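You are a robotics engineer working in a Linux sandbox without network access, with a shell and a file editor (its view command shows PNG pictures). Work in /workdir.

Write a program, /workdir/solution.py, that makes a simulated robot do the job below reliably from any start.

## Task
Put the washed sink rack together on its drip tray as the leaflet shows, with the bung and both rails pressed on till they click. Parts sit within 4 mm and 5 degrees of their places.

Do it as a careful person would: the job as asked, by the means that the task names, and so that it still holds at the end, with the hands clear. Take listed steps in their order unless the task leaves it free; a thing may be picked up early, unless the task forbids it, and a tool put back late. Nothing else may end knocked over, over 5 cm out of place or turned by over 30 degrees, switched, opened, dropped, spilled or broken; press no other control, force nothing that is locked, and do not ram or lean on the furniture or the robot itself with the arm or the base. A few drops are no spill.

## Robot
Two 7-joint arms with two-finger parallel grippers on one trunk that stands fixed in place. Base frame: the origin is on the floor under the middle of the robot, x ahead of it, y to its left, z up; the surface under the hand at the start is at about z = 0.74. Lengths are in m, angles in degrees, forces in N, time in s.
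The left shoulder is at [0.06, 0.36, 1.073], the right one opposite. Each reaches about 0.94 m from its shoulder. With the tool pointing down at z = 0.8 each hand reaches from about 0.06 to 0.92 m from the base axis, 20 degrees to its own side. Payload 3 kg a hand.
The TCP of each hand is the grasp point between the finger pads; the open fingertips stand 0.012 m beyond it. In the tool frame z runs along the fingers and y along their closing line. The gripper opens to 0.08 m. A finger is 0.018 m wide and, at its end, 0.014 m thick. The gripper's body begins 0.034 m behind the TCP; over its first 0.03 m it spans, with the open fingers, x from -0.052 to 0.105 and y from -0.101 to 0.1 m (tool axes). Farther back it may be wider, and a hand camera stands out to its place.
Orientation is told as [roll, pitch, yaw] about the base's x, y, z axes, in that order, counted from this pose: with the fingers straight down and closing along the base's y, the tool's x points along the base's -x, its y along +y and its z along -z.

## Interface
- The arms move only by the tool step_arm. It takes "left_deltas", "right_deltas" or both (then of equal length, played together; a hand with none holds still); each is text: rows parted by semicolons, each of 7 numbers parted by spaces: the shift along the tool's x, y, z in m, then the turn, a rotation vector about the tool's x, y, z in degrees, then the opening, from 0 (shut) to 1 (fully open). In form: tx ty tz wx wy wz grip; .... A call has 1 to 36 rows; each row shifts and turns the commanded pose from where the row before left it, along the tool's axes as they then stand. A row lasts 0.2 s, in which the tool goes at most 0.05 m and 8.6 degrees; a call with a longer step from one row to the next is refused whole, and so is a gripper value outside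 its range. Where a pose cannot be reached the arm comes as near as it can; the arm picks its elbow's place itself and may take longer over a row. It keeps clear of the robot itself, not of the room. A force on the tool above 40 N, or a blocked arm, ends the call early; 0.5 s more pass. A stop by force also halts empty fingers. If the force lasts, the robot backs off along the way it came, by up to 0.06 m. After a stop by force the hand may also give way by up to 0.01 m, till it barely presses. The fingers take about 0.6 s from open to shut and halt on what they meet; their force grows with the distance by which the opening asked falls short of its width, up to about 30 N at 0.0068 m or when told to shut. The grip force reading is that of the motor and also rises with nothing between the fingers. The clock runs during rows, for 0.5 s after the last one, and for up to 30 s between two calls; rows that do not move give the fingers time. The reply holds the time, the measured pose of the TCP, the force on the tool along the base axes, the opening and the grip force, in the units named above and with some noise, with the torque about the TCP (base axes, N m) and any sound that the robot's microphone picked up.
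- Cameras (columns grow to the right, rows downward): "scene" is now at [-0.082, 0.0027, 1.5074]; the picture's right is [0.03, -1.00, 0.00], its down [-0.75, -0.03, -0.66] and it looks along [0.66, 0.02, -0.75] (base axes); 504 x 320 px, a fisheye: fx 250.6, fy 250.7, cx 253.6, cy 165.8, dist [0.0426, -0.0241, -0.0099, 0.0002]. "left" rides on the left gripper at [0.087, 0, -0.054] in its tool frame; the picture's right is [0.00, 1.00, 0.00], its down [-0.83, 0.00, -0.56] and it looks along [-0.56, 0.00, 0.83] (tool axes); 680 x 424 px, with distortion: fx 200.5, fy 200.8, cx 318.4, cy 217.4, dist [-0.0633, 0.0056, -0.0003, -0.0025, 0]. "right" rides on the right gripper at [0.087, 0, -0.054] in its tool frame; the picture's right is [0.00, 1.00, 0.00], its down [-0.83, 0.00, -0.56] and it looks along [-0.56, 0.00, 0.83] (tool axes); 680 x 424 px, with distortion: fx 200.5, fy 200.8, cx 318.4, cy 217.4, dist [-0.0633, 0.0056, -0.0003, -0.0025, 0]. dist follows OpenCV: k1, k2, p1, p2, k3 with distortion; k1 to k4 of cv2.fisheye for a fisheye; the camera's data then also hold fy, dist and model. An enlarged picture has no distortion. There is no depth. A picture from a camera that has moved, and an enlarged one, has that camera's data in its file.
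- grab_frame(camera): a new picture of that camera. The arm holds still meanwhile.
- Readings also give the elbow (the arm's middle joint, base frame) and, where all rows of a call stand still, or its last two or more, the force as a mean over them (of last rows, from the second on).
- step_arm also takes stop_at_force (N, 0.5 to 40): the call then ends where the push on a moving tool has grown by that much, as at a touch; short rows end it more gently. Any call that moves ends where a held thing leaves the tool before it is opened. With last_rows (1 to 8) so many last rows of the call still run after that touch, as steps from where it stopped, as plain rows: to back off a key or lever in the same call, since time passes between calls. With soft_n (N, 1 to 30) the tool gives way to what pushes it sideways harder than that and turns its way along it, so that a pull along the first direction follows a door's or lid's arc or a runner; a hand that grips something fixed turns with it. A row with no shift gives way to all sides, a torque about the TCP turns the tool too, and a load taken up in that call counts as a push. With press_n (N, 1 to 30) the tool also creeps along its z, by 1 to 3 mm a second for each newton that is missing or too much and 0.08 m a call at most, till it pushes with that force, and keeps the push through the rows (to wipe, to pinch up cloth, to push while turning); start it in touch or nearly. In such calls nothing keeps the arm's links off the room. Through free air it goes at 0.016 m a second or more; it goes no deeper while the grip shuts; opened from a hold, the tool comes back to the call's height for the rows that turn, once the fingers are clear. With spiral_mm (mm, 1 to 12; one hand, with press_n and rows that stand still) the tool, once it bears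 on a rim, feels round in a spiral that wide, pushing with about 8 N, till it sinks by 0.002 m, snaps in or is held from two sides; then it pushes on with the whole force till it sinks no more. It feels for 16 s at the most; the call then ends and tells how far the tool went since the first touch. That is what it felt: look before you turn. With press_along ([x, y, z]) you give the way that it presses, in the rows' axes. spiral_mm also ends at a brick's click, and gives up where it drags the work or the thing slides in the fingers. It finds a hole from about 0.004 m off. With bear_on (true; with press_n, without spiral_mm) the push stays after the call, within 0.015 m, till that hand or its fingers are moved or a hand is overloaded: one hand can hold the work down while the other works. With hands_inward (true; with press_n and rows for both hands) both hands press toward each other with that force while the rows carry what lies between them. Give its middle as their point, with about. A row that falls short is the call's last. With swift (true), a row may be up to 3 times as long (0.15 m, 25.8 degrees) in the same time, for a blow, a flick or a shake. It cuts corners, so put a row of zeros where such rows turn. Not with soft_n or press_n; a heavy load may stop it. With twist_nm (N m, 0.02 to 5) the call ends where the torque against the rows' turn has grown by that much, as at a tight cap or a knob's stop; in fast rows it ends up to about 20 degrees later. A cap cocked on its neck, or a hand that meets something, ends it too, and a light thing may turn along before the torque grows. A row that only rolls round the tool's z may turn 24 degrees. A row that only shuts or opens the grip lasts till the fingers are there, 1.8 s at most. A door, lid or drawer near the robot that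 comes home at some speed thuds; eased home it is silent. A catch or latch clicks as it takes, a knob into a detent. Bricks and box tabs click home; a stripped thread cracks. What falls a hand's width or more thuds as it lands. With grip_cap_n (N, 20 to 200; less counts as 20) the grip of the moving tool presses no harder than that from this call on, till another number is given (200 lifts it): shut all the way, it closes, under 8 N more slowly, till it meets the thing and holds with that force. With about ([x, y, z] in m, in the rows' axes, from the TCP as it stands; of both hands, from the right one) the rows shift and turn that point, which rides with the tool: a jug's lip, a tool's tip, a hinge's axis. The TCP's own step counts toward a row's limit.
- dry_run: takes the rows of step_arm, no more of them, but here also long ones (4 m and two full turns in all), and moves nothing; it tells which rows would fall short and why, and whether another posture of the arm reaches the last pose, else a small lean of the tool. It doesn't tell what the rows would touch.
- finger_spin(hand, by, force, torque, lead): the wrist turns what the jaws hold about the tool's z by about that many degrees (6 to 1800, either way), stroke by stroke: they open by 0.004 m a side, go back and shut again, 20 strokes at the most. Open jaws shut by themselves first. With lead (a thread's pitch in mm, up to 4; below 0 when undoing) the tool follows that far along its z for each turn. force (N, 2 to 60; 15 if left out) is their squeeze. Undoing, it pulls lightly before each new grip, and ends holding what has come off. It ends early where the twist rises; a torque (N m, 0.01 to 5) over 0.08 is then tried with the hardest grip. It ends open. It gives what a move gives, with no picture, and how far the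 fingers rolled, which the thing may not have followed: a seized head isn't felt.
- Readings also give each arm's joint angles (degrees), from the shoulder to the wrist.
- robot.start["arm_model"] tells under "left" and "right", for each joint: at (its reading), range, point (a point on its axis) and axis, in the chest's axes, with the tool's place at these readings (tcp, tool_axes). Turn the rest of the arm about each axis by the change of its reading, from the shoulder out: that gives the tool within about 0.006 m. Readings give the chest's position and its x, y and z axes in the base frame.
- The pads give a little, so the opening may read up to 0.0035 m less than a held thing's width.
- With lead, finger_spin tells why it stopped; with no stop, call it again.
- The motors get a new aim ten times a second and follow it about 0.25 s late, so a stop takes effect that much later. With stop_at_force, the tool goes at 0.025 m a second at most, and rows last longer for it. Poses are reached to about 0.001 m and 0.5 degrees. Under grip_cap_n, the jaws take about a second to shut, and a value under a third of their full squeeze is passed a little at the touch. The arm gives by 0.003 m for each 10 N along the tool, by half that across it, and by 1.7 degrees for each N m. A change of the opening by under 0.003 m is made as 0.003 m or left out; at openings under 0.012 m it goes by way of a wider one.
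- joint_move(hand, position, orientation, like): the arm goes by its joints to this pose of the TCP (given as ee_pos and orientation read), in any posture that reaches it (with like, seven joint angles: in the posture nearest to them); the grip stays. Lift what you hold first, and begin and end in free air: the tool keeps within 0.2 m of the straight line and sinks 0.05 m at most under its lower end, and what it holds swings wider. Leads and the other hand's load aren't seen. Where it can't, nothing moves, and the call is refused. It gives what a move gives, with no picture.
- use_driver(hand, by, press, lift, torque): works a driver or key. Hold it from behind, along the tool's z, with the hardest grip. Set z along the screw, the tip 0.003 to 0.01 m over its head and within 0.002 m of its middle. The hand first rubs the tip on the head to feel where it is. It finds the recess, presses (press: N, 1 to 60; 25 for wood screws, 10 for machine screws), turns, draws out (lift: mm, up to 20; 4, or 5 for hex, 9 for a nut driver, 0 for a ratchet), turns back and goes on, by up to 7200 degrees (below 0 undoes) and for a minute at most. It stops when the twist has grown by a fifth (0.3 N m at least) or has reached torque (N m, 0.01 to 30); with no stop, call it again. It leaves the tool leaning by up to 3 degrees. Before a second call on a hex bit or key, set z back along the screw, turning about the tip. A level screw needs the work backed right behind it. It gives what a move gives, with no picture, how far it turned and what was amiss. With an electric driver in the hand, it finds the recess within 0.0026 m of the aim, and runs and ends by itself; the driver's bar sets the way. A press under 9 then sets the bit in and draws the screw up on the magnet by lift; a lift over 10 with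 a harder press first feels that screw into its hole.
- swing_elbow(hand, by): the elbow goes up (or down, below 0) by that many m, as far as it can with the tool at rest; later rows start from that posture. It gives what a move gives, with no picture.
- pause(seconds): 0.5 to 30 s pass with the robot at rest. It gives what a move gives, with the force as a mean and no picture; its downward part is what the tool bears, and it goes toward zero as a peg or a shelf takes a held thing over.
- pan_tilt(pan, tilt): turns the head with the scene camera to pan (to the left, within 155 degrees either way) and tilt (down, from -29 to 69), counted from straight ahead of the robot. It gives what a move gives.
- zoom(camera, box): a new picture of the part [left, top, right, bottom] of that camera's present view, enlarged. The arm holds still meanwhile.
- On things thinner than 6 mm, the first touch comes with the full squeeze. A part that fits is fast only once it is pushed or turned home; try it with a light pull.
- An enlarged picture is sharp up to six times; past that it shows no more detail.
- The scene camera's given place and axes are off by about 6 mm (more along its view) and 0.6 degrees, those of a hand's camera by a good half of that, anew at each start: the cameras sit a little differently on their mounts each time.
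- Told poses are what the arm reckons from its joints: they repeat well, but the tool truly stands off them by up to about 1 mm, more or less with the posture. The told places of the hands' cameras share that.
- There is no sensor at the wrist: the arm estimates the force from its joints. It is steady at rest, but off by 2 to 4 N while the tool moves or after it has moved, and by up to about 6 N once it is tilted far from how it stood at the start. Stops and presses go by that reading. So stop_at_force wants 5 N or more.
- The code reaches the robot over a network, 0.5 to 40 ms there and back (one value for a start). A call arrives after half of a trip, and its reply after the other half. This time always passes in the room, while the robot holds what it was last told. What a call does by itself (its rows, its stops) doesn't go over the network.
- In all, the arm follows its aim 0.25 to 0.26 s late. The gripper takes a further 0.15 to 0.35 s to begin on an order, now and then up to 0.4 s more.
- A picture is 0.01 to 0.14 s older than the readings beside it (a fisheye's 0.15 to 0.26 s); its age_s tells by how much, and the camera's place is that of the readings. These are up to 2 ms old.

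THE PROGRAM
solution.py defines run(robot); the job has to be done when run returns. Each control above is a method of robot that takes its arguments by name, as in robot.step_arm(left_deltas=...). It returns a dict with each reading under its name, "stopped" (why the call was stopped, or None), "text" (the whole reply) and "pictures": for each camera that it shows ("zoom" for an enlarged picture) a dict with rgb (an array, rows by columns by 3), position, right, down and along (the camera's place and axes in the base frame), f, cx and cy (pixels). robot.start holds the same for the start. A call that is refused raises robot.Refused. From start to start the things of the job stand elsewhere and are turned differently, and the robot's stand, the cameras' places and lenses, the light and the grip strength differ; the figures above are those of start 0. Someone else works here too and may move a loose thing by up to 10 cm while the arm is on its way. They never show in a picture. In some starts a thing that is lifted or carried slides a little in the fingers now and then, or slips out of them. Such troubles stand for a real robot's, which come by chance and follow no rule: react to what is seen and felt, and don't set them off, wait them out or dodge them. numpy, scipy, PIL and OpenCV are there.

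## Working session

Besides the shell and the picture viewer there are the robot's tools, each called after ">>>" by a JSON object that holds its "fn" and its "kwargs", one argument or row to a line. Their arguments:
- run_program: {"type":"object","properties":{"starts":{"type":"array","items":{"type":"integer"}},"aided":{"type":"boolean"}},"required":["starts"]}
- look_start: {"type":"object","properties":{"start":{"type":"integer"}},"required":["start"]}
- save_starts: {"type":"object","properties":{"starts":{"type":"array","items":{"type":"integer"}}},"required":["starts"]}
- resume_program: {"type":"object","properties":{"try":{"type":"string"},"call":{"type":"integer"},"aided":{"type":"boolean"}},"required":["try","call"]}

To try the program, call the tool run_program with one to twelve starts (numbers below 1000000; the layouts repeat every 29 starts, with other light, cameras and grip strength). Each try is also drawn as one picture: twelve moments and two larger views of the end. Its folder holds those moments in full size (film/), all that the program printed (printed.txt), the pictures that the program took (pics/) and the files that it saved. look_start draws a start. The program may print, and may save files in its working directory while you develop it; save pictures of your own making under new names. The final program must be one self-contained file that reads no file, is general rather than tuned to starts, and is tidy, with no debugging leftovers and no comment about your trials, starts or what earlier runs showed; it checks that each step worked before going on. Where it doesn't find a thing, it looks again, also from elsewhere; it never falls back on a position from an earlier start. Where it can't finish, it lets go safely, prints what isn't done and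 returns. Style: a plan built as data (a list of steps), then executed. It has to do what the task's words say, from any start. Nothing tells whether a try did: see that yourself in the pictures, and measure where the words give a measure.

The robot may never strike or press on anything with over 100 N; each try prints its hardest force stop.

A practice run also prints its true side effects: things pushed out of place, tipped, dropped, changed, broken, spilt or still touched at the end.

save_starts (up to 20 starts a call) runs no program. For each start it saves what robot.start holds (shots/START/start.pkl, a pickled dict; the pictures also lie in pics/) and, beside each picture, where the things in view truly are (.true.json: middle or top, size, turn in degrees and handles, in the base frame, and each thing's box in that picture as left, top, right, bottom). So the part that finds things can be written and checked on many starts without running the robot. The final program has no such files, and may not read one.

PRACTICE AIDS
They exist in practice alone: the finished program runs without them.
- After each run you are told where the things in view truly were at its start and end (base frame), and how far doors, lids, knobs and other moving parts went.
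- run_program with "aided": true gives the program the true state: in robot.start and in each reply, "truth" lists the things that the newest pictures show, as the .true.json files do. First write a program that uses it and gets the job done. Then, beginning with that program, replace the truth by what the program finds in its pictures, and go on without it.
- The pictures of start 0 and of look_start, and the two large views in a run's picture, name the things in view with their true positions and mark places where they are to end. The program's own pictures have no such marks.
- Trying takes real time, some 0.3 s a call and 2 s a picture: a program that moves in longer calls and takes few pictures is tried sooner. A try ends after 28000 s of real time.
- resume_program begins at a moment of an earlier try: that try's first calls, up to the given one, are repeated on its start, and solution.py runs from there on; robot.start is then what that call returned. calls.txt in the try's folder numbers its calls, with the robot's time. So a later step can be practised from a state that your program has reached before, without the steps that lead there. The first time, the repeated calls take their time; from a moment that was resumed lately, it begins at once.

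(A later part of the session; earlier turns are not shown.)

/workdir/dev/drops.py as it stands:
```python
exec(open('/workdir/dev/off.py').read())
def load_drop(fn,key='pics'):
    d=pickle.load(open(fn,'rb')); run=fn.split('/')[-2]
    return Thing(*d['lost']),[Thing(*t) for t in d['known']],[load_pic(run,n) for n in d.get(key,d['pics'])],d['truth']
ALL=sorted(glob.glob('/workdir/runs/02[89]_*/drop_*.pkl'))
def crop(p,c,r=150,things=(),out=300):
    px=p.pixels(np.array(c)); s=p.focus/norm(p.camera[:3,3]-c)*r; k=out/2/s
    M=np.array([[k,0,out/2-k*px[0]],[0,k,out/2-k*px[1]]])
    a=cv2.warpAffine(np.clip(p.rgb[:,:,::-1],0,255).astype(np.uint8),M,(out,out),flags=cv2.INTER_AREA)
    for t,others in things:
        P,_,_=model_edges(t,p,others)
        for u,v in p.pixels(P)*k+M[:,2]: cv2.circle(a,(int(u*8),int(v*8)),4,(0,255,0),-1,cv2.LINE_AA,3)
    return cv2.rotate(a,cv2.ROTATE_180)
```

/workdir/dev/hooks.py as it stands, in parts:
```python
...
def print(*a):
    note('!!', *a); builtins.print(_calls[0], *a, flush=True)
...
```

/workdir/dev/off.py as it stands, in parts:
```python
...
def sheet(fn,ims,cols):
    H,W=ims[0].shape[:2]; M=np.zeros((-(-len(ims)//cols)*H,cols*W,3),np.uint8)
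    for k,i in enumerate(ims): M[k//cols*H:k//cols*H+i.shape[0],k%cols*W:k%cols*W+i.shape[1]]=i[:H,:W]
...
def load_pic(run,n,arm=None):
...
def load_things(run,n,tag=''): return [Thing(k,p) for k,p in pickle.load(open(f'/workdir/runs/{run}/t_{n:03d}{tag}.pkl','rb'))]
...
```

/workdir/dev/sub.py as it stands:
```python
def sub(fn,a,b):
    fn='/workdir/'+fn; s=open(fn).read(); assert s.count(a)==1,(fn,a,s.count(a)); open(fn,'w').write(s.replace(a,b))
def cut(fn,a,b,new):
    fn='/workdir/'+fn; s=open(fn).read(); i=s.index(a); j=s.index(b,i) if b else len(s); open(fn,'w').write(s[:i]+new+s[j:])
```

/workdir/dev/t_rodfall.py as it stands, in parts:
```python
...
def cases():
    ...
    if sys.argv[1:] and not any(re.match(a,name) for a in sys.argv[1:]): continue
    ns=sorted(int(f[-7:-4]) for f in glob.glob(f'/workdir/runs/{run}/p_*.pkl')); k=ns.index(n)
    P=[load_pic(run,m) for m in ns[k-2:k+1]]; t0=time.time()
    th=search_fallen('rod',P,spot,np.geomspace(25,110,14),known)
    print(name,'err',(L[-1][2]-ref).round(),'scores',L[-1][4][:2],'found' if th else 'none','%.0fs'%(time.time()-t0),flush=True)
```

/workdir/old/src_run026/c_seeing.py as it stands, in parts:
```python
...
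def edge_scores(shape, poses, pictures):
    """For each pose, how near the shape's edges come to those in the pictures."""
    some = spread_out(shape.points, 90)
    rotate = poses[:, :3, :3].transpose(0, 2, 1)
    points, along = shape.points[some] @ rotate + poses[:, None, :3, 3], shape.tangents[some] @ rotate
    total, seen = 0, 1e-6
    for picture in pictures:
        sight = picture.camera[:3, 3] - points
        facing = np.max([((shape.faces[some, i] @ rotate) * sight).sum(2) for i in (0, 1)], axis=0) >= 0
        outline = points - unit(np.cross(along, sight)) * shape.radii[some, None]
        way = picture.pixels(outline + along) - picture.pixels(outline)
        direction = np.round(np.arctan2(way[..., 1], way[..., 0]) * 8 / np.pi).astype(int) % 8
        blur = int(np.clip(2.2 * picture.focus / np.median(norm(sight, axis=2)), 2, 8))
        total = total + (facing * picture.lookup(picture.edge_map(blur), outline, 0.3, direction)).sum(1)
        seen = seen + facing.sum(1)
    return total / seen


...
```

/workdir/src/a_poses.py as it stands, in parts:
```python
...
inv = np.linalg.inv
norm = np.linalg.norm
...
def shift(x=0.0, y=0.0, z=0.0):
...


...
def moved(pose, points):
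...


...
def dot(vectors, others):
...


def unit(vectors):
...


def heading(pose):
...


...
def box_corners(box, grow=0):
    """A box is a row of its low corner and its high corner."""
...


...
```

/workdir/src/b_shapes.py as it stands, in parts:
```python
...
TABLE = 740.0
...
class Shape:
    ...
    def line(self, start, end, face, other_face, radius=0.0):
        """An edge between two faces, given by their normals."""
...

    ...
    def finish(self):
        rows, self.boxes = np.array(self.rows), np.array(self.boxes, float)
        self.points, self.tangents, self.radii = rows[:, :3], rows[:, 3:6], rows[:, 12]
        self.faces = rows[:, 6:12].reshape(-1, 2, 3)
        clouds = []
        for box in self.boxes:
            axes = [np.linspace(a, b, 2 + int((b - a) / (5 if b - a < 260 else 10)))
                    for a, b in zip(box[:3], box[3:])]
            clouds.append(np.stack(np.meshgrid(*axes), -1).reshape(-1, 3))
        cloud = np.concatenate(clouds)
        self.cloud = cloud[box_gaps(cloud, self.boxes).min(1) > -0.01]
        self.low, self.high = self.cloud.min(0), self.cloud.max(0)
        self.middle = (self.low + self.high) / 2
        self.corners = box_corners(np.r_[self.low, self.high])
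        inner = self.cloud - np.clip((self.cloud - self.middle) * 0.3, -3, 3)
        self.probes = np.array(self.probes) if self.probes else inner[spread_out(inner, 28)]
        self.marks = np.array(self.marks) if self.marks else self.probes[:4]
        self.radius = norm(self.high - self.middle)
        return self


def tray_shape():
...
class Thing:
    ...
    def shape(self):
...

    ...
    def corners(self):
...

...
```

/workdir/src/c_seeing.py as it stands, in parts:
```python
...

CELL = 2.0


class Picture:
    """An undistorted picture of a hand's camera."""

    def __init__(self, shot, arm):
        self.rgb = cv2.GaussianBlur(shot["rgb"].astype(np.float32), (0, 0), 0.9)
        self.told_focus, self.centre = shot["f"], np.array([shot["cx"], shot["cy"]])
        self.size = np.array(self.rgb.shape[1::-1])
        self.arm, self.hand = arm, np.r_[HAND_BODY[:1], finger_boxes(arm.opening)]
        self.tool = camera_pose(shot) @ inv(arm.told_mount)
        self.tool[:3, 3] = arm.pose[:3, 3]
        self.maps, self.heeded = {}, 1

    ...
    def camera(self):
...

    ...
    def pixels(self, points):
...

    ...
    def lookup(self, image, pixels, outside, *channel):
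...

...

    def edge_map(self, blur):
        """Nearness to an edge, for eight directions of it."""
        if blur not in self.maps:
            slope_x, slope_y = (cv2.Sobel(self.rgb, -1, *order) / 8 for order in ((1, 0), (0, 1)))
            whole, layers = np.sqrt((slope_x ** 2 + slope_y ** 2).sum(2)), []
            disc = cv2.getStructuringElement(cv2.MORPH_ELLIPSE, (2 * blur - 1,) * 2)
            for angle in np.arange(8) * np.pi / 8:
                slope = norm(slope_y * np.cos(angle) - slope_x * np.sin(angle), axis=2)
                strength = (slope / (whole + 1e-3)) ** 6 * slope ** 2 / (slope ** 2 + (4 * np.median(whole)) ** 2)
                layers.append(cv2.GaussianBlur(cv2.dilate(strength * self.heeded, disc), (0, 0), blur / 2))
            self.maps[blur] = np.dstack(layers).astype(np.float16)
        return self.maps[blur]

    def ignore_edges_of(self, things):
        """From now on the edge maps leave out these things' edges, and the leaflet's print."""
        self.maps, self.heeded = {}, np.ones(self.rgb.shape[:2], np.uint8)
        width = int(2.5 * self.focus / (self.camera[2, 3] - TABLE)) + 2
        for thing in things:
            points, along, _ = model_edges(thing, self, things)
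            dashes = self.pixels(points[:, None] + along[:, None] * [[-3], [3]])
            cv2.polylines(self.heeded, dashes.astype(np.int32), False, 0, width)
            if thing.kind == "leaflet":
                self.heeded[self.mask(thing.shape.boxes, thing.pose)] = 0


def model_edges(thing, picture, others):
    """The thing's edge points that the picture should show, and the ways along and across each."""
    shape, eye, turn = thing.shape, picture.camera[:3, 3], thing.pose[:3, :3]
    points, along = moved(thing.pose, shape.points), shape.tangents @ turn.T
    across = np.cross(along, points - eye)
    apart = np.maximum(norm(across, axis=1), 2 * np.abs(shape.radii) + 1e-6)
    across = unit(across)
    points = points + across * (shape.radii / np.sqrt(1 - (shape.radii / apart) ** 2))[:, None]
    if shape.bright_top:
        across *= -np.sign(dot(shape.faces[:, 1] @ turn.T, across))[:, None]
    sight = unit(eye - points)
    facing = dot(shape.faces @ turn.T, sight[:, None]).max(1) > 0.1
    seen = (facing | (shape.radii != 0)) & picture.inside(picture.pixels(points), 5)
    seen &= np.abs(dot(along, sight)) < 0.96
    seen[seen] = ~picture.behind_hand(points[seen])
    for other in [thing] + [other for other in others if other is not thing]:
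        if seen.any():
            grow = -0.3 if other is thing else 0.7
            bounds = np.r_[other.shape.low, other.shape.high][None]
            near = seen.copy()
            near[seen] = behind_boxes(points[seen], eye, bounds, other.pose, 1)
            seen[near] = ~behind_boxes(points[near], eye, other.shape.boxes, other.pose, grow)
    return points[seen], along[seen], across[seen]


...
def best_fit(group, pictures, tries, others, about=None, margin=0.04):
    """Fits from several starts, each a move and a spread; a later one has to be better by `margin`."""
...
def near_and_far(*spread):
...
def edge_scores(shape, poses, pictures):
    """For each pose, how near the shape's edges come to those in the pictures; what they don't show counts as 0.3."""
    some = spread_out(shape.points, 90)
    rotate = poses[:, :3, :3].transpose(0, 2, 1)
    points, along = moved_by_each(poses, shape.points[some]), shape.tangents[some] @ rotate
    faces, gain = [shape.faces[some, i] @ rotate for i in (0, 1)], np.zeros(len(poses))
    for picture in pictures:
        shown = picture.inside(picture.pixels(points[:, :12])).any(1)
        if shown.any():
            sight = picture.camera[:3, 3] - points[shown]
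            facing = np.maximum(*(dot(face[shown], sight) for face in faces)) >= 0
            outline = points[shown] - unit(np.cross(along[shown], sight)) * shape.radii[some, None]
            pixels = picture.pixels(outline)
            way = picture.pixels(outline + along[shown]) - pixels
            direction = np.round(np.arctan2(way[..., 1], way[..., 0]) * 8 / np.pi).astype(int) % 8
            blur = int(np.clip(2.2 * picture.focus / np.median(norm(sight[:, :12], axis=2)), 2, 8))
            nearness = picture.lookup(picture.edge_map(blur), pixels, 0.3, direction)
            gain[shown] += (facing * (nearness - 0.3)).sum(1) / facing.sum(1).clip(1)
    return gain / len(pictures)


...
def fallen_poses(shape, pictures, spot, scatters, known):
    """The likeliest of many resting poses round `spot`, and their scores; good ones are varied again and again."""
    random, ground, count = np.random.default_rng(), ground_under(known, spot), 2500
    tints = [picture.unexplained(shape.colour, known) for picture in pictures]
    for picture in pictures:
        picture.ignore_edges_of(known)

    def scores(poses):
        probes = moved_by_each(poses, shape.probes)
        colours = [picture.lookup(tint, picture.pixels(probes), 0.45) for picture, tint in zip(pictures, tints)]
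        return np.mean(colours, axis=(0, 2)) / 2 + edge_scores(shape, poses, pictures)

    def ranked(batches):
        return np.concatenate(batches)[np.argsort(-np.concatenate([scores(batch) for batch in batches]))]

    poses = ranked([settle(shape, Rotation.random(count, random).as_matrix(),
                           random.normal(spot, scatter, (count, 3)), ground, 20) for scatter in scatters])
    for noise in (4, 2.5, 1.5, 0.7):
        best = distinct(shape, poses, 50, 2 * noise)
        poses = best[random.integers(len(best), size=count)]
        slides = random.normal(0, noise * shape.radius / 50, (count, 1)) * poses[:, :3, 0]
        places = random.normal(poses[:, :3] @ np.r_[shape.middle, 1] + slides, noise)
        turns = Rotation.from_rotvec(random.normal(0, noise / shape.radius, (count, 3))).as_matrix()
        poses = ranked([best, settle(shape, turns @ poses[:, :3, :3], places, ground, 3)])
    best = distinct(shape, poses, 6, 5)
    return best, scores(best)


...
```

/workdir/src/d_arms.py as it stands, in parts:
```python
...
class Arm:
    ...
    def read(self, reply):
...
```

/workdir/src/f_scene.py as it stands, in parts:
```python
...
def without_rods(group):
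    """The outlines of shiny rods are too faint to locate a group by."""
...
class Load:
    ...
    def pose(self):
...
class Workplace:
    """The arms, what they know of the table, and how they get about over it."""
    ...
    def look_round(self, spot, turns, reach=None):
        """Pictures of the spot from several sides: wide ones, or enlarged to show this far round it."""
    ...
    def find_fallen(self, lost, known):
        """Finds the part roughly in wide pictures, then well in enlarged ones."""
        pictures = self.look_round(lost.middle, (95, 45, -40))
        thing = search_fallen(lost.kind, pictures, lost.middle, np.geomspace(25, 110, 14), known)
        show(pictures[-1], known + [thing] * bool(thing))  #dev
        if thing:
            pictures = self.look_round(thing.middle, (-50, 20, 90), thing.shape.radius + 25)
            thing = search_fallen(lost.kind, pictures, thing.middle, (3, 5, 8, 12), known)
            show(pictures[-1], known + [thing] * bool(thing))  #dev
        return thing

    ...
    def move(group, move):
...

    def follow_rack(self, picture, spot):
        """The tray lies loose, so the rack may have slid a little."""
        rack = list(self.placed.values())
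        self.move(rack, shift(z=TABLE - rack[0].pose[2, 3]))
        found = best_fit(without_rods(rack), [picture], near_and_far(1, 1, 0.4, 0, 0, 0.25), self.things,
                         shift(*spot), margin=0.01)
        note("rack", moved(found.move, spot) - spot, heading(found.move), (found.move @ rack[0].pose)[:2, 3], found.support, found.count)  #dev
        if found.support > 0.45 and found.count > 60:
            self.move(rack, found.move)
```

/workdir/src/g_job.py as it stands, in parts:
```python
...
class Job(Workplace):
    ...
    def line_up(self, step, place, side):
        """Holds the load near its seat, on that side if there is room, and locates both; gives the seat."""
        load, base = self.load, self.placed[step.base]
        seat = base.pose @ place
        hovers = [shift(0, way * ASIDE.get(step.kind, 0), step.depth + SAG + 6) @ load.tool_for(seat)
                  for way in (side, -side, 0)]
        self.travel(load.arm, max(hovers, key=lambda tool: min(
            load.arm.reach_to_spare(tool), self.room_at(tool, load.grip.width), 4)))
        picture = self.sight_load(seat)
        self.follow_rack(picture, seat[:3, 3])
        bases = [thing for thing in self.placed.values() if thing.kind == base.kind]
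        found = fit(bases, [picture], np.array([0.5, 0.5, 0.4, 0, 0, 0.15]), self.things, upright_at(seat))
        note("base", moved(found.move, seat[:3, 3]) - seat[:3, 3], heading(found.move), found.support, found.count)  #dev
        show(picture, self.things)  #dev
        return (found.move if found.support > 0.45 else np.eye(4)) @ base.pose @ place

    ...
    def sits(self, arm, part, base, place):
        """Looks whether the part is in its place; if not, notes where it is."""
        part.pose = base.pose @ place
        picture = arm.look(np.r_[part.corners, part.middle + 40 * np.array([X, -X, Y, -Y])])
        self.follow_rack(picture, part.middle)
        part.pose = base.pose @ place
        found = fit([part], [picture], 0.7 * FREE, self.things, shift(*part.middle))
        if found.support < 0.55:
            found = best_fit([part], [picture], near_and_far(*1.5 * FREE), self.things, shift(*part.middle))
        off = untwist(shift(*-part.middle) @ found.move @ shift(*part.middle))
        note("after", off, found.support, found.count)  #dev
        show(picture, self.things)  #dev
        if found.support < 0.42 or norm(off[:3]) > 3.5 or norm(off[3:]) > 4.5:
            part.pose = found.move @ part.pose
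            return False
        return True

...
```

View /tmp/a.png

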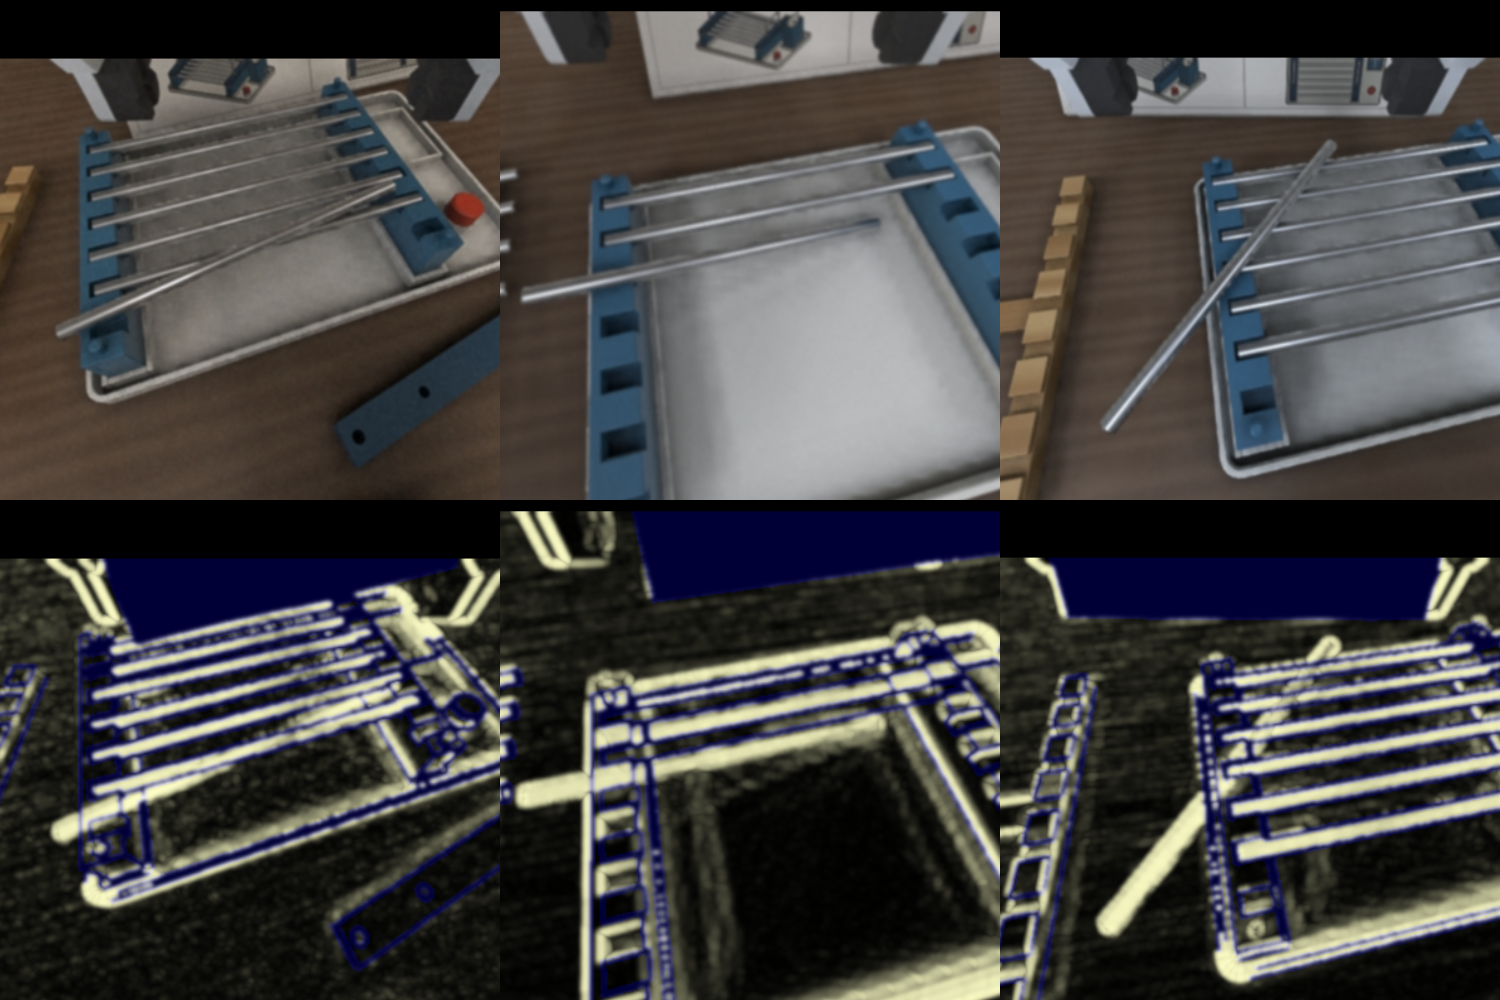

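```bash
cd /workdir; cp -r src old/src_run031; cat > /tmp/e.py <<'E'
exec(open('/workdir/dev/sub.py').read())
cut('src/c_seeing.py','    def edge_map(self, blur):','def model_edges(','''    def edge_map(self, blur):
        """Nearness to an edge, for eight directions of it; undecided along the edges of the known things."""
        if blur not in self.maps:
            slope_x, slope_y = (cv2.Sobel(self.rgb, -1, *order) / 8 for order in ((1, 0), (0, 1)))
            whole, layers = np.sqrt((slope_x ** 2 + slope_y ** 2).sum(2)), []
            disc = cv2.getStructuringElement(cv2.MORPH_ELLIPSE, (2 * blur - 1,) * 2)
            for angle in np.arange(8) * np.pi / 8:
                slope = norm(slope_y * np.cos(angle) - slope_x * np.sin(angle), axis=2)
                strength = (slope / (whole + 1e-3)) ** 6 * slope ** 2 / (slope ** 2 + (4 * np.median(whole)) ** 2)
                strength[self.known_edges(angle) & (strength > UNDECIDED)] = UNDECIDED
                layers.append(cv2.GaussianBlur(cv2.dilate(strength, disc), (0, 0), blur / 2))
            self.maps[blur] = np.dstack(layers).astype(np.float16)
        return self.maps[blur]

    def known_edges(self, angle):
        """The pixels where the known things show edges at about this angle."""
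        mask, width = np.zeros(self.rgb.shape[:2], np.uint8), int(5 * self.focus / (self.camera[2, 3] - TABLE)) + 3
        for thing in self.known:
            if thing.kind == "leaflet":
                mask[self.mask(thing.shape.boxes, thing.pose)] = 1
            lines = np.clip(self.pixels(moved(thing.pose, thing.shape.box_edges)), -3e4, 3e4)
            alike = np.abs(unit(lines[:, 1] - lines[:, 0]) @ (np.cos(angle), np.sin(angle))) > 0.83
            cv2.polylines(mask, lines[alike].astype(np.int32), False, 1, width)
        return mask > 0


''')
sub('src/c_seeing.py','self.maps, self.heeded = {}, 1','self.maps, self.known = {}, []')
sub('src/c_seeing.py','CELL = 2.0\n','CELL = 2.0\n\n# The nearness to an edge that speaks neither for a pose nor against it.\nUNDECIDED = 0.3\n')
sub('src/c_seeing.py','        picture.ignore_edges_of(known)\n','        picture.maps, picture.known = {}, known\n')
sub('src/c_seeing.py','''    """For each pose, how near the shape's edges come to those in the pictures; what they don't show counts as 0.3."""''','''    """For each pose, how near the shape's edges come to those in the pictures."""''')
sub('src/c_seeing.py','pixels, 0.3, direction)','pixels, UNDECIDED, direction)')
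sub('src/c_seeing.py','(nearness - 0.3)','(nearness - UNDECIDED)')
sub('src/b_shapes.py','''        self.radius = norm(self.high - self.middle)
''','''        self.radius = norm(self.high - self.middle)
        pairs = [(i, i + bit) for i in range(8) for bit in (1, 2, 4) if not i & bit]
        self.box_edges = np.concatenate([box_corners(box)[pairs] for box in self.boxes])
''')
E
python3 /tmp/e.py; sed -n '/^def cut/,$p' dev/sub.py; (OMP_NUM_THREADS=1 python3 dev/t_rodfall.py 0: 1: 3: > /tmp/o1 & OMP_NUM_THREADS=1 python3 dev/t_rodfall.py 8: 11: 14: > /tmp/o2; wait); cat /tmp/o1 /tmp/o2
```

```text
def cut(fn,a,b,new):
    fn='/workdir/'+fn; s=open(fn).read(); i=s.index(a); j=s.index(b,i) if b else len(s); open(fn,'w').write(s[:i]+new+s[j:])
0:148 err [-2.  1.  1.] scores [69. 67.] found 9s
0:214 err [-2.  1. -0.] scores [69. 67.] found 8s
0:306 err [ 0. -0. -0.] scores [76. 72.] found 7s
0:378 err [-42. -39. -41.] scores [39. 39.] none 7s
1:127 err [ 0.  0. -1.] scores [76. 73.] found 7s
1:193 err [3. 0. 0.] scores [84. 80.] found 7s
1:259 err [-0.  0.  0.] scores [82. 78.] found 10s
1:326 err [-0. -0.  0.] scores [82. 82.] found 9s
3:123 err [3. 0. 0.] scores [75. 72.] found 11s
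3:188 err [0. 1. 1.] scores [55. 55.] found 10s
3:281 err [ 2. -2.  0.] scores [77. 73.] found 11s
3:350 err [-1.  1. -0.] scores [76. 72.] found 10s
8:143 err [ 3. -0.  0.] scores [70. 69.] found 8s
8:206 err [ 0. -0. -0.] scores [64. 62.] found 8s
8:250 err [ 75. -42. -24.] scores [76. 75.] found 8s
8:335 err [-19.   8.  11.] scores [31. 31.] none 7s
8:435 err [-84. -65. -35.] scores [44. 44.] none 8s
11:127 err [-0. -0.  0.] scores [78. 74.] found 9s
11:197 err [3. 0. 1.] scores [79. 74.] found 10s
11:264 err [ 0. -0. -0.] scores [71. 70.] found 11s
11:332 err [-0.  0.  1.] scores [58. 57.] found 11s
14:143 err [-0. -0. -0.] scores [68. 67.] found 10s
14:209 err [-2. -5. -2.] scores [73. 72.] found 11s
14:279 err [ 0. -0. -0.] scores [72. 69.] found 9s
14:348 err [-0. -0. -0.] scores [71. 68.] found 9s
```

```bash
cd /workdir; cat > /tmp/v.py <<'E'
__name__='x'; exec(open('/workdir/dev/t_rodfall.py').read())
ims=[]
for name,run,n,spot,known,ref in cases():
    if name in ('8:250',):
        ns=sorted(int(f[-7:-4]) for f in glob.glob(f'/workdir/runs/{run}/p_*.pkl')); k=ns.index(n)
        th=load_things(run,n)[-1]; print(th.corners[[0,-1]], known[0].pose[:3,3],heading(known[0].pose))
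        for m in ns[k-2:k+1]:
            p=load_pic(run,m); p.known=known
            ims.append(crop(p,np.array([850,140,760]),170,[(th,[])],out=450))
            E=p.edge_map(3).astype(np.float32).max(2); p.rgb=np.dstack([E*255,E*255,E*255]); ims.append(crop(p,np.array([850,140,760]),170,out=450))
sheet('/tmp/a.png',ims[0::2]+ims[1::2],3)
E
python3 /tmp/v.py
```

```text
[[886.44 243.89 755.43]
 [897.8    1.84 751.26]] [774.25 100.14 740.37] -0.886286161963732
```

View /tmp/a.png

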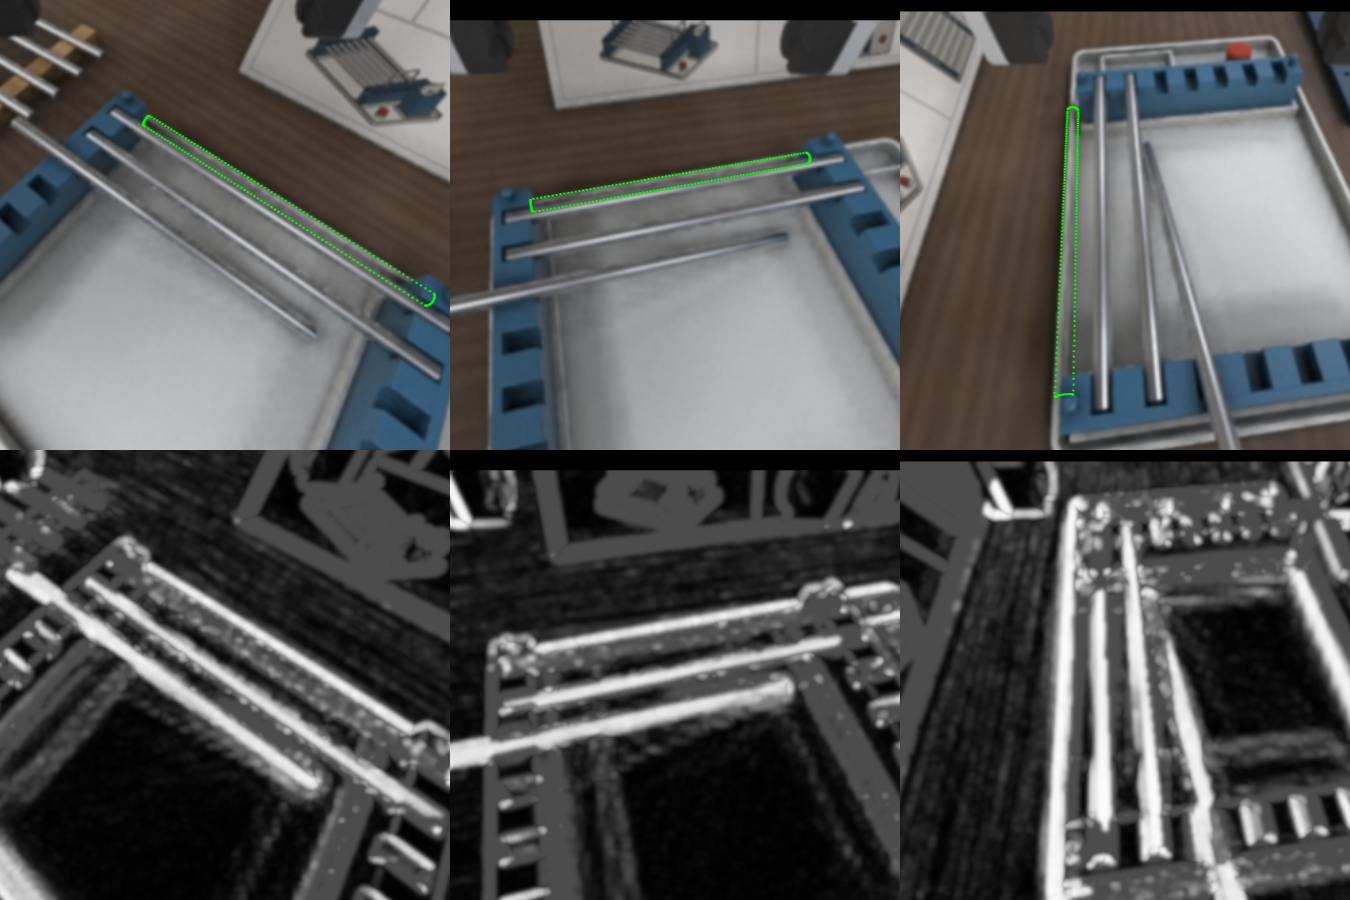

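```bash
cd /workdir; f(){ awk -v a=$2 -v b=$3 '$1>=a && $1<=b' runs/031_start$1/notes.txt | grep -v -e '  sees' -e '  offer' -e 'search ' | cut -c1-190; echo; }; f 0 214 262; f 3 188 240; grep -h 'take rod' runs/031_start*/notes.txt | awk '$5>3' | cut -c1-120; python3 - <<'E'
import cv2,numpy as np
fs=['runs/031_start0/o_231.jpg','runs/031_start3/o_211.jpg','runs/031_start8/o_224.jpg','runs/031_start8/o_231.jpg']
import glob
print(sorted(glob.glob('runs/031_start0/o_2[23]*')),sorted(glob.glob('runs/031_start3/o_2[01]*')))
E
```

```text
214   fallen rod [801.  179.  779.4] [0.3 0.4 0.9] [69. 67. 67. 66. 66. 66.] 0.41
220   fallen rod [802.6 177.8 779.9] [ 0.3 -0.9 -0.2] [66. 65. 64. 64. 64. 64.] 0.45
220 take rod left 7.8 [-39.    3.8   7. ] [ 86.6   5.2 -28.2   0. ] [-83.7   7.7 -35.5   0. ]
225   slide [-0.  -0.2 -0.1]
225 before take [-1.6  5.9  0.2 -0.1 -0.  -0.2] 0.64 141
228 gripped 8.8 [ 0.2  0.5  0.7 -0.1 -0.2  0.3] [-1.3  0.4  3.6]
232   slide [0.  6.2 0. ]
232 in hand [ 6.6  0.7  0.7 -0.3  0.   0.3] 0.36 72
232 !! rod 3: the rod does not lie in the fingers as it should
238 down [0.4 0.3 0.1] [-1.2 -0.9  5. ]
241 take rod left 4.5 [30.   3.3  7.3] [-95.1  12.8 -24.7   0. ] [-89.8   0.1 -32.    0. ]
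247   slide [ 0.  -1.2 -0.3]
247 before take [ 1.8  2.1 -0.8  0.9  0.   3.6] 0.69 185
250 gripped 8.8 [ 0.5 -0.6  0.7  0.  -0.1 -0.2] [ 0.5 -0.   3.1]
253   slide [ 0. -0. -0.]
253 in hand [ 1.   0.3  0.  -0.1 -0.   0.2] 0.8 87
253 rack [-0.8  0.5  0.6] -0.09 [770.  100.3] 0.82 195
253 base [-0.  -0.   0.1] -0.0 0.9 166
258 down [ 0.  -0.2 10.8] [-1.2 -0.1  2.5]
259 down [-0.1 -0.2 10.7] [-1.2  1.1  3.4]
260   slide [ 0.  -0.2  0. ]
260 in hand [-0. -0. -0.  0. -0.  0.] 0.89 85
260 SPIRAL
261 STOPPED stopped in row 2 (left hand): it sank and bears again, or is held from two sides; the commanded pose is now the measured one
262 down [-1.6 -0.6  1.4] [-2.1  2.2  9. ]

188   fallen rod [807.9 185.1 783.6] [-0.3  0.9 -0.4] [57. 57. 56. 56. 55. 55.] 0.5
194   fallen rod [807.5 183.7 783.3] [-0.3  0.9  0.4] [64. 63. 63. 62. 61. 61.] 0.4
194 take rod left 7.4 [39.3 -3.2  5. ] [ 78.3   2.3 -32.9   0. ] [-83.4   7.3 -39.6   0. ]
199   slide [-0.4 -2.5 -0.7]
199 before take [ 3.  -0.3  0.1 -0.  -0.   0.1] 0.55 148
202 gripped 9.2 [ 0.1 -0.2  0.4 -0.1  0.1  0. ] [-1.5 -0.9  2.6]
206   slide [0.  0.4 0. ]
206 in hand [ 0.   0.3  0.  -0.1  0.   0.1] 0.58 66
206 rack [-0.  -0.1  0.8] -0.04 [774.4 100.1] 0.76 210
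206 base [-0.   0.   0.1] 0.02 0.83 164
210 down [ 0.1 -0.3  4.2] [ 0.7 -1.8  3.3]
211 down [ 0.1 -0.3  4. ] [-0.7 -0.3  3.2]
212   slide [-0.  -2.4  0. ]
212 in hand [-1.2 -0.6 -0.3  0.3 -0.  -0.3] 0.23 54
212 !! rod 3: the rod does not lie in the fingers as it should
218 down [ 0.4 -0.2  0.1] [-1.5 -0.5  4.5]
221 take rod left 6.4 [-41.   -2.7   7.4] [-100.6    4.8  -21.1    0. ] [-89.8  -8.1 -35.9   0. ]
227   slide [0.2 2.3 0.7]
227 before take [-3.3 -2.9 -1.4 -1.3  0.   4.4] 0.52 195
230 gripped 9.2 [ 0.2 -0.2  0.6 -0.1  0.1 -0. ] [-0.6 -0.2  1.4]
233   slide [ 0. -0.  0.]
233 in hand [ 1.  -0.4  0.   0.1 -0.  -0.3] 0.59 82
233 rack [-0.1  0.5  0.6] -0.11 [773.5 100. ] 0.82 269
233 base [0.  0.1 0.1] 0.03 0.89 158
237 down [-0.5  0.6  1.4] [-3.4 -0.7  1. ]

220 take rod left 7.8 [-39.    3.8   7. ] [ 86.6   5.2 -28.2   0. ] [-83.7   7.7 -35.5   0. ]
241 take rod left 4.5 [30.   3.3  7.3] [-95.1  12.8 -24.7   0. ] [-89.8   0.1 -32.    0. ]
199 take rod left 3.6 [30.   0.4  6. ] [-86.   -5.8  -4.4   0. ] [-90.1  -0.  -36.    0. ]
305 take rod left 3.2 [-30.    3.3   7.3] [ 94.3   1.8 -23.9   0. ] [-90.  -0. -32.   0.]
215 take rod left 7.5 [41.   2.7  7.4] [-93.8   5.6 -20.3   0. ] [-89.5  -7.9 -36.    0. ]
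194 take rod left 7.4 [39.3 -3.2  5. ] [ 78.3   2.3 -32.9   0. ] [-83.4   7.3 -39.6   0. ]
221 take rod left 6.4 [-41.   -2.7   7.4] [-100.6    4.8  -21.1    0. ] [-89.8  -8.1 -35.9   0. ]
213 take rod left 9.5 [-41.   -2.7   7.4] [-93.2   6.8 -20.3   0. ] [-89.5  -7.9 -36.    0. ]
239 take rod left 8.3 [-41.   -3.3   7.2] [-92.4   7.  -24.2   0. ] [-89.6  -8.1 -31.9   0. ]
413 take rod left 5.1 [-30.    3.8   7.1] [ 91.1   0.5 -28.    0. ] [-91.   -0.6 -36.    0. ]
441 take rod left 17.4 [41.1 -0.6  7.9] [-90.2  -4.1   4.    0. ] [-94.1  -9.1 -35.6   0. ]
['runs/031_start0/o_220.jpg', 'runs/031_start0/o_222.jpg', 'runs/031_start0/o_224.jpg', 'runs/031_start0/o_225.jpg', 'runs/031_start0/o_232.jpg'] ['runs/031_start3/o_206.jpg', 'runs/031_start3/o_212.jpg']
```

```bash
cd /workdir; cat > /tmp/e.py <<'E'
exec(open('/workdir/dev/sub.py').read())
cut('src/c_seeing.py','    def edge_map(self, blur):','def model_edges(','''    def edge_map(self, blur):
        """Nearness to an edge, for eight directions of it."""
        if blur not in self.maps:
            slope_x, slope_y = (cv2.Sobel(self.rgb, -1, *order) / 8 for order in ((1, 0), (0, 1)))
            whole, layers = np.sqrt((slope_x ** 2 + slope_y ** 2).sum(2)), []
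            disc = cv2.getStructuringElement(cv2.MORPH_ELLIPSE, (2 * blur - 1,) * 2)
            for angle in np.arange(8) * np.pi / 8:
                slope = norm(slope_y * np.cos(angle) - slope_x * np.sin(angle), axis=2)
                strength = (slope / (whole + 1e-3)) ** 6 * slope ** 2 / (slope ** 2 + (4 * np.median(whole)) ** 2)
                layers.append(cv2.GaussianBlur(cv2.dilate(strength, disc), (0, 0), blur / 2))
            self.maps[blur] = np.dstack(layers).astype(np.float16)
        return self.maps[blur]

    def account_for(self, things):
        """Notes for each pixel the directions of these things' edges there; the leaflet's print runs every way."""
        self.known_edges = np.zeros((*self.rgb.shape[:2], 2), np.float32)
        width = int(7 * self.focus / (self.camera[2, 3] - TABLE)) + 3
        lines = np.concatenate([self.pixels(moved(thing.pose, thing.shape.box_edges)) for thing in things])
        for start, end in sorted(np.clip(lines, -3e4, 3e4), key=lambda line: norm(line[1] - line[0])):
            cv2.line(self.known_edges, start.astype(int), end.astype(int), unit(end - start).tolist(), width)
        for thing in things:
            if thing.kind == "leaflet":
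                self.known_edges[self.mask(thing.shape.boxes, thing.pose)] = 1e3

    def nearness(self, pixels, ways, blur):
        """How near these pixels are to an edge that runs their way and that no known thing accounts for."""
        direction = np.round(np.arctan2(ways[..., 1], ways[..., 0]) * 8 / np.pi).astype(int) % 8
        nearness = self.lookup(self.edge_map(blur), pixels, UNDECIDED, direction)
        if self.known_edges is not None:
            known = np.stack([self.lookup(self.known_edges, pixels, 0, i) for i in (0, 1)], -1)
            nearness[(np.abs(dot(known, unit(ways))) > ALIKE_WAY) & (nearness > UNDECIDED)] = UNDECIDED
        return nearness


''')
sub('src/c_seeing.py','self.maps, self.known = {}, []','self.maps, self.known_edges = {}, None')
sub('src/c_seeing.py','        picture.maps, picture.known = {}, known\n','        picture.account_for(known)\n')
sub('src/c_seeing.py','''            way = picture.pixels(outline + along[shown]) - pixels
            direction = np.round(np.arctan2(way[..., 1], way[..., 0]) * 8 / np.pi).astype(int) % 8
''','')
sub('src/c_seeing.py','picture.lookup(picture.edge_map(blur), pixels, UNDECIDED, direction)','picture.nearness(pixels, picture.pixels(outline + along[shown]) - pixels, blur)')
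sub('src/c_seeing.py','UNDECIDED = 0.3\n','UNDECIDED = 0.3\nALIKE_WAY = np.cos(np.radians(6))\n')
E
python3 /tmp/e.py
python3 - <<'E'
exec(open('/workdir/dev/sub.py').read())
sub('dev/t_rodfall.py',"; t0=time.time()\n","""; t0=time.time()
    rack=[t for t in known if t.kind=='tray' or t.kind in('end','bung','rod') and (abs(moved(inv(known[0].pose),t.middle)[:2])<(110,170)).all()]
    for p in P:
        f=best_fit(without_rods(rack),[p],near_and_far(1.5,1.5,0.4,0,0,0.5),known,shift(*spot),margin=0.01)
        if f.support>0.45 and f.count>60: Workplace.move(rack,f.move)
""")
E
(OMP_NUM_THREADS=1 python3 dev/t_rodfall.py 0: 1: 3: > /tmp/o1 & OMP_NUM_THREADS=1 python3 dev/t_rodfall.py 8: 11: 14: > /tmp/o2; wait); paste /tmp/o1 /tmp/o2
```

```text
0:148 err [-3.  0.  2.] scores [77. 75.] found 9s	8:143 err [ 3. -0.  0.] scores [76. 73.] found 9s
0:214 err [-2.  1. -1.] scores [75. 73.] found 8s	8:206 err [ 0. -0. -1.] scores [73. 73.] found 8s
0:306 err [ 1. -0. -0.] scores [78. 74.] found 8s	8:250 err [-6. -5.  2.] scores [69. 69.] found 8s
0:378 err [4. 1. 0.] scores [69. 66.] found 8s	8:335 err [-114.  -50.  -42.] scores [48. 45.] none 8s
1:127 err [ 0.  0. -1.] scores [78. 76.] found 8s	8:435 err [-77. -22. -40.] scores [57. 57.] found 8s
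1:193 err [3. 1. 0.] scores [84. 83.] found 8s	11:127 err [-0. -1.  0.] scores [81. 79.] found 7s
1:259 err [-0. -0. -0.] scores [83. 79.] found 8s	11:197 err [3. 0. 1.] scores [83. 79.] found 8s
1:326 err [-0. -1.  0.] scores [82. 81.] found 8s	11:264 err [ 0.  0. -0.] scores [79. 79.] found 7s
3:123 err [3. 0. 0.] scores [81. 78.] found 7s	11:332 err [2. 4. 0.] scores [62. 61.] found 8s
3:188 err [0. 1. 1.] scores [74. 72.] found 8s	14:143 err [-0.  1. -0.] scores [77. 76.] found 7s
3:281 err [-0. -1. -0.] scores [81. 78.] found 7s	14:209 err [-2.  1. -1.] scores [78. 77.] found 8s
3:350 err [-1.  1. -0.] scores [85. 80.] found 8s	14:279 err [-3. -0. -1.] scores [78. 75.] found 8s
	14:348 err [ 3. -1.  1.] scores [80. 77.] found 8s
```

```bash
cd /workdir; cat > /tmp/e.py <<'E'
exec(open('/workdir/dev/sub.py').read())
sub('src/f_scene.py','''    def follow_rack(self, picture, spot):''','''    def follow_rack(self, pictures, spot, play=1.0):''')
sub('src/f_scene.py','''best_fit(without_rods(rack), [picture], near_and_far(1, 1, 0.4, 0, 0, 0.25), self.things,''','''best_fit(without_rods(rack), pictures, near_and_far(play, play, 0.4, 0, 0, play / 4), self.things,''')
sub('src/g_job.py','self.follow_rack(picture, seat[:3, 3])','self.follow_rack([picture], seat[:3, 3])')
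sub('src/g_job.py','self.follow_rack(picture, part.middle)','self.follow_rack([picture], part.middle)')
sub('src/f_scene.py','''        pictures = self.look_round(lost.middle, (95, 45, -40))
''','''        pictures = self.look_round(lost.middle, (95, 45, -40))
        self.follow_rack(pictures, self.placed["tray"].middle, play=2)
''')
E
python3 /tmp/e.py; rm /tmp/fallen_*; (OMP_NUM_THREADS=1 python3 dev/t_fall.py 028 > /tmp/o1 & OMP_NUM_THREADS=1 python3 dev/t_fall.py 029 > /tmp/o2; wait); cat /tmp/o1 /tmp/o2 | sort -k2,2 | cut -c1-120
```

```text
028_start0/drop_00 bung 76 err [-0.  -0.4  3.3] tilt 49/41 7s
028_start1/drop_00 bung 102 err [-0.6 -0.4  0.6] tilt 179/180 7s
028_start7/drop_00 bung 91 err [0.4 0.4 0.2] tilt 90/90 8s
029_start3/drop_00 bung 110 err [ 0.2 -0.5  0.3] tilt 3/0 9s | 119 err [ 0.8 -0.4  0.7] tilt 4/0
029_start9/drop_00 bung 113 err [ 0.4 -0.   0. ] tilt 0/0 11s | 119 err [1.  0.  1.1] tilt 4/0
28_start10/drop_00 bung 89 err [ 0.7 -0.2  0.1] tilt 90/90 8s
29_start11/drop_00 bung 82 err [-1.7  0.4  0.4] tilt 15/90 7s | 101 err [-1.   1.   0.6] tilt 90/90
29_start14/drop_00 bung 112 err [ 1.1 -1.1  0.3] tilt 4/0 7s | 127 err [ 1.1 -1.   0.3] tilt 3/0
29_start16/drop_00 bung 111 err [-0.1  0.5 -0.6] tilt 1/0 8s | 107 err [ 1.2 -0.2  0.4] tilt 7/0
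29_start18/drop_00 bung 113 err [-0.3 -0.2  0.6] tilt 179/180 8s | 110 err [-0.1  0.   1.3] tilt 179/180
28_start10/drop_15 divider 95 err [ 0.5  0.  -0.2] tilt 92/92 8s
028_start8/drop_01 end 94 err [ 0.3  0.5 -0.2] tilt 91/90 12s
028_start8/drop_02 end 104 err [ 0.5  1.  -0.4] tilt 0/0 13s
28_start10/drop_02 end 116 err [ 0.1 -0.2  0.3] tilt 0/0 9s
028_start1/drop_14 holder 86 err [-0.1 -0.5 -0.2] tilt 0/0 8s
028_start8/drop_00 holder 91 err [ 0.8 -0.4 -0.3] tilt 0/0 11s
028_start8/drop_14 holder none [45. 45. 42. 43. 43. 41.] 10s
028_start4/drop_12 hoop 71 err [1.2 2.7 0.6] tilt 117/116 8s
028_start4/drop_13 hoop 74 err [ -4.1 -12.3   0.8] tilt 77/79 8s
028_start7/drop_12 hoop 75 err [ 2.8 -0.3  0.1] tilt 88/90 9s
028_start7/drop_13 hoop 76 err [ 3.  -0.1  0.7] tilt 89/90 9s
029_start3/drop_13 hoop 66 err [ 1.9 -0.5 -1.6] tilt 89/93 11s | 69 err [-0.9 -0.9 -1.7] tilt 89/93
029_start9/drop_13 hoop 69 err [-138.3   58.5  -13.4] tilt 86/180 11s | none [26. 25. 25. 25. 25. 24.]
29_start11/drop_13 hoop 78 err [ -4.6 -15.3  -0.7] tilt 77/79 8s | 82 err [ -3.5 -13.9   4.7] tilt 87/79
29_start14/drop_13 hoop 77 err [-1.9 -3.2  0.1] tilt 90/90 8s | 86 err [-0.8 -1.3  0.7] tilt 89/90
29_start16/drop_13 hoop 66 err [-5.8 48.   4.9] tilt 74/71 9s | 72 err [-5.  51.1  4.7] tilt 85/71
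29_start18/drop_13 hoop 66 err [-44.2 146.9  17.4] tilt 87/90 9s | none [19. 19. 19. 18. 18. 18.]
028_start1/drop_10 rail 121 err [-0.4 -0.1  0.2] tilt 0/0 8s
028_start1/drop_11 rail 99 err [ 0.4 -0.8  0.4] tilt 89/90 8s
28_start10/drop_11 rail 102 err [ 0.2 -1.2  0.4] tilt 6/173 9s
028_start0/drop_03 rod 74 err [3.3 0.2 1.4] tilt 74/106 8s
028_start0/drop_05 rod 84 err [ 2.5 -0.5  0.6] tilt 90/90 8s
028_start1/drop_04 rod 83 err [ 2.8 -0.1  0.8] tilt 90/90 7s
028_start1/drop_06 rod 78 err [ 3.3 -0.2  0.9] tilt 104/76 8s
028_start1/drop_08 rod 74 err [3.4 0.3 1.8] tilt 71/109 8s
029_start3/drop_05 rod 80 err [ 2.6 -0.8  0.6] tilt 90/90 11s | 81 err [ 2.7 -1.1  0.6] tilt 89/90
029_start9/drop_05 rod 79 err [ 2.3 -0.8  0.4] tilt 98/82 11s | 79 err [ 2.5 -1.6  0.3] tilt 98/82
29_start11/drop_05 rod 75 err [ 3.6  2.  -0.4] tilt 75/105 8s | 76 err [2.8 0.2 0.7] tilt 75/105
29_start14/drop_05 rod 73 err [ 3.5 -0.2  1.6] tilt 74/106 8s | 75 err [ 3.4 -0.4  1.6] tilt 74/106
29_start16/drop_05 rod 83 err [ 2.7 -0.   0.5] tilt 89/90 9s | 84 err [2.8 0.5 0.6] tilt 90/90
29_start18/drop_05 rod 81 err [-0.6  0.3  0.3] tilt 88/92 8s | 81 err [-0.5  0.4  0.3] tilt 88/92
```

```bash
cd /workdir; grep -l 'left the tool' runs/0[23]*/notes.txt; grep -h -A12 'left the tool' runs/024_start13/notes.txt runs/022_start3/notes.txt | grep -v sees | cut -c1-150 | head -30; grep -c . runs/026_*/notes.txt | tr '\n' ' '; for r in runs/026_*; do grep '==' $r/notes.txt | tail -1; done | tr '\n' ';'
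```

```text
runs/020_start3/notes.txt
runs/022_start3/notes.txt
runs/022_start5/notes.txt
runs/024_start13/notes.txt
runs/027_start41/notes.txt
runs/029_start16/notes.txt
78 STOPPED stopped in row 36 (left hand): the held thing left the tool; the commanded pose is now the measured one
78 !! left end: the left arm was stopped: stopped in row 36 (left hand): the held thing left the tool; the commanded pose is now the measured one
80 LOST end [777.8 220.5 740. ]
84   offer end [ 776.8  221.4  740.7    0.1   -0.6 -180. ] 0.24 0.17 557
84   offer end [772.5 187.4 743.9  -0.2   0.1  13. ] 0.54 1.0 642
84   offer end [ 797.7  193.3  743.9   -0.4   -0.1 -167.1] 0.6 0.89 589
84   offer end [ 772.5  187.5  744.    -0.2   -0.  -167. ] 0.79 0.98 594
84   offer end [ 786.8  191.5  744.1   -0.7    0.7 -167. ] 0.34 0.92 595
84   offer end [772.4 187.4 744.   -0.1   0.2  13. ] 0.54 1.0 642
84   offer end [ 761.5  185.4  744.1   -0.7    0.4 -167.1] 0.35 0.93 601
84   offer end [ 784.2  207.9  789.1   -0.    -0.5 -167. ] 0.27 0.69 719
84   offer end [ 764.9  203.1  788.2    0.1   -0.4 -167. ] 0.29 0.73 726
84   offer end [ 758.8  202.1  789.2   -0.1   -0.4 -167.1] 0.29 0.68 732
84 take end left 0.0 [-0.  0. 36.] [13.  -0.   0.1  0. ] [ 0.1  0.   0.  -0. ]
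--
114 STOPPED stopped in row 7 (left hand): the held thing left the tool; the commanded pose is now the measured one
114 !! rod 1: the left arm was stopped: stopped in row 7 (left hand): the held thing left the tool; the commanded pose is now the measured one
116 LOST rod [704.5 399.8 759. ]
120   offer rod [706.4 398.  761.4   1.7  -1.2 -95.5] 0.3 0.2 345
120   offer rod [697.4 445.3 750.3  -0.5   0.6  81.5] 0.42 0.68 292
120   offer rod [773.3 264.7 746.    0.8  -0.  177.5] 0.06 0.01 57
120   offer rod [773.1 263.2 748.2  -0.   -1.    0.1] 0.24 0.72 54
120   offer rod [694.1 442.4 761.9   0.2  -0.2  81.5] 0.45 0.78 354
120   offer rod [690.6 418.6 761.7   0.3  -0.3  81.5] 0.43 0.71 377
120   offer rod [697.2 463.5 762.   -0.    0.1  81.5] 0.44 0.73 340
120   offer rod [776.3 292.7 789.7  -0.   -0.5   0.3] 0.41 0.65 342
120   offer rod [671.4 266.8 784.4   1.5  -1.5  90. ] 0.33 0.72 367
120   offer rod [672.9 282.4 793.6  -0.4   0.5  90.1] 0.28 0.64 369
120 take rod left 2.5 [-30.    2.8   5.3] [ 81.4  -3.9 -27.7   0. ] [-90.2  -0.  -12.    0. ]
runs/026_start29/notes.txt:10 runs/026_start30/notes.txt:340 runs/026_start31/notes.txt:10 runs/026_start32/notes.txt:10 runs/026_start33/notes.txt:7 runs/026_start34/notes.txt:318 runs/026_start35/notes.txt:9 runs/026_start36/notes.txt:7 runs/026_start37/notes.txt:5 runs/026_start38/notes.txt:7 runs/026_start39/notes.txt:10 runs/026_start40/notes.txt:8 386 == divider;383 == divider;
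```

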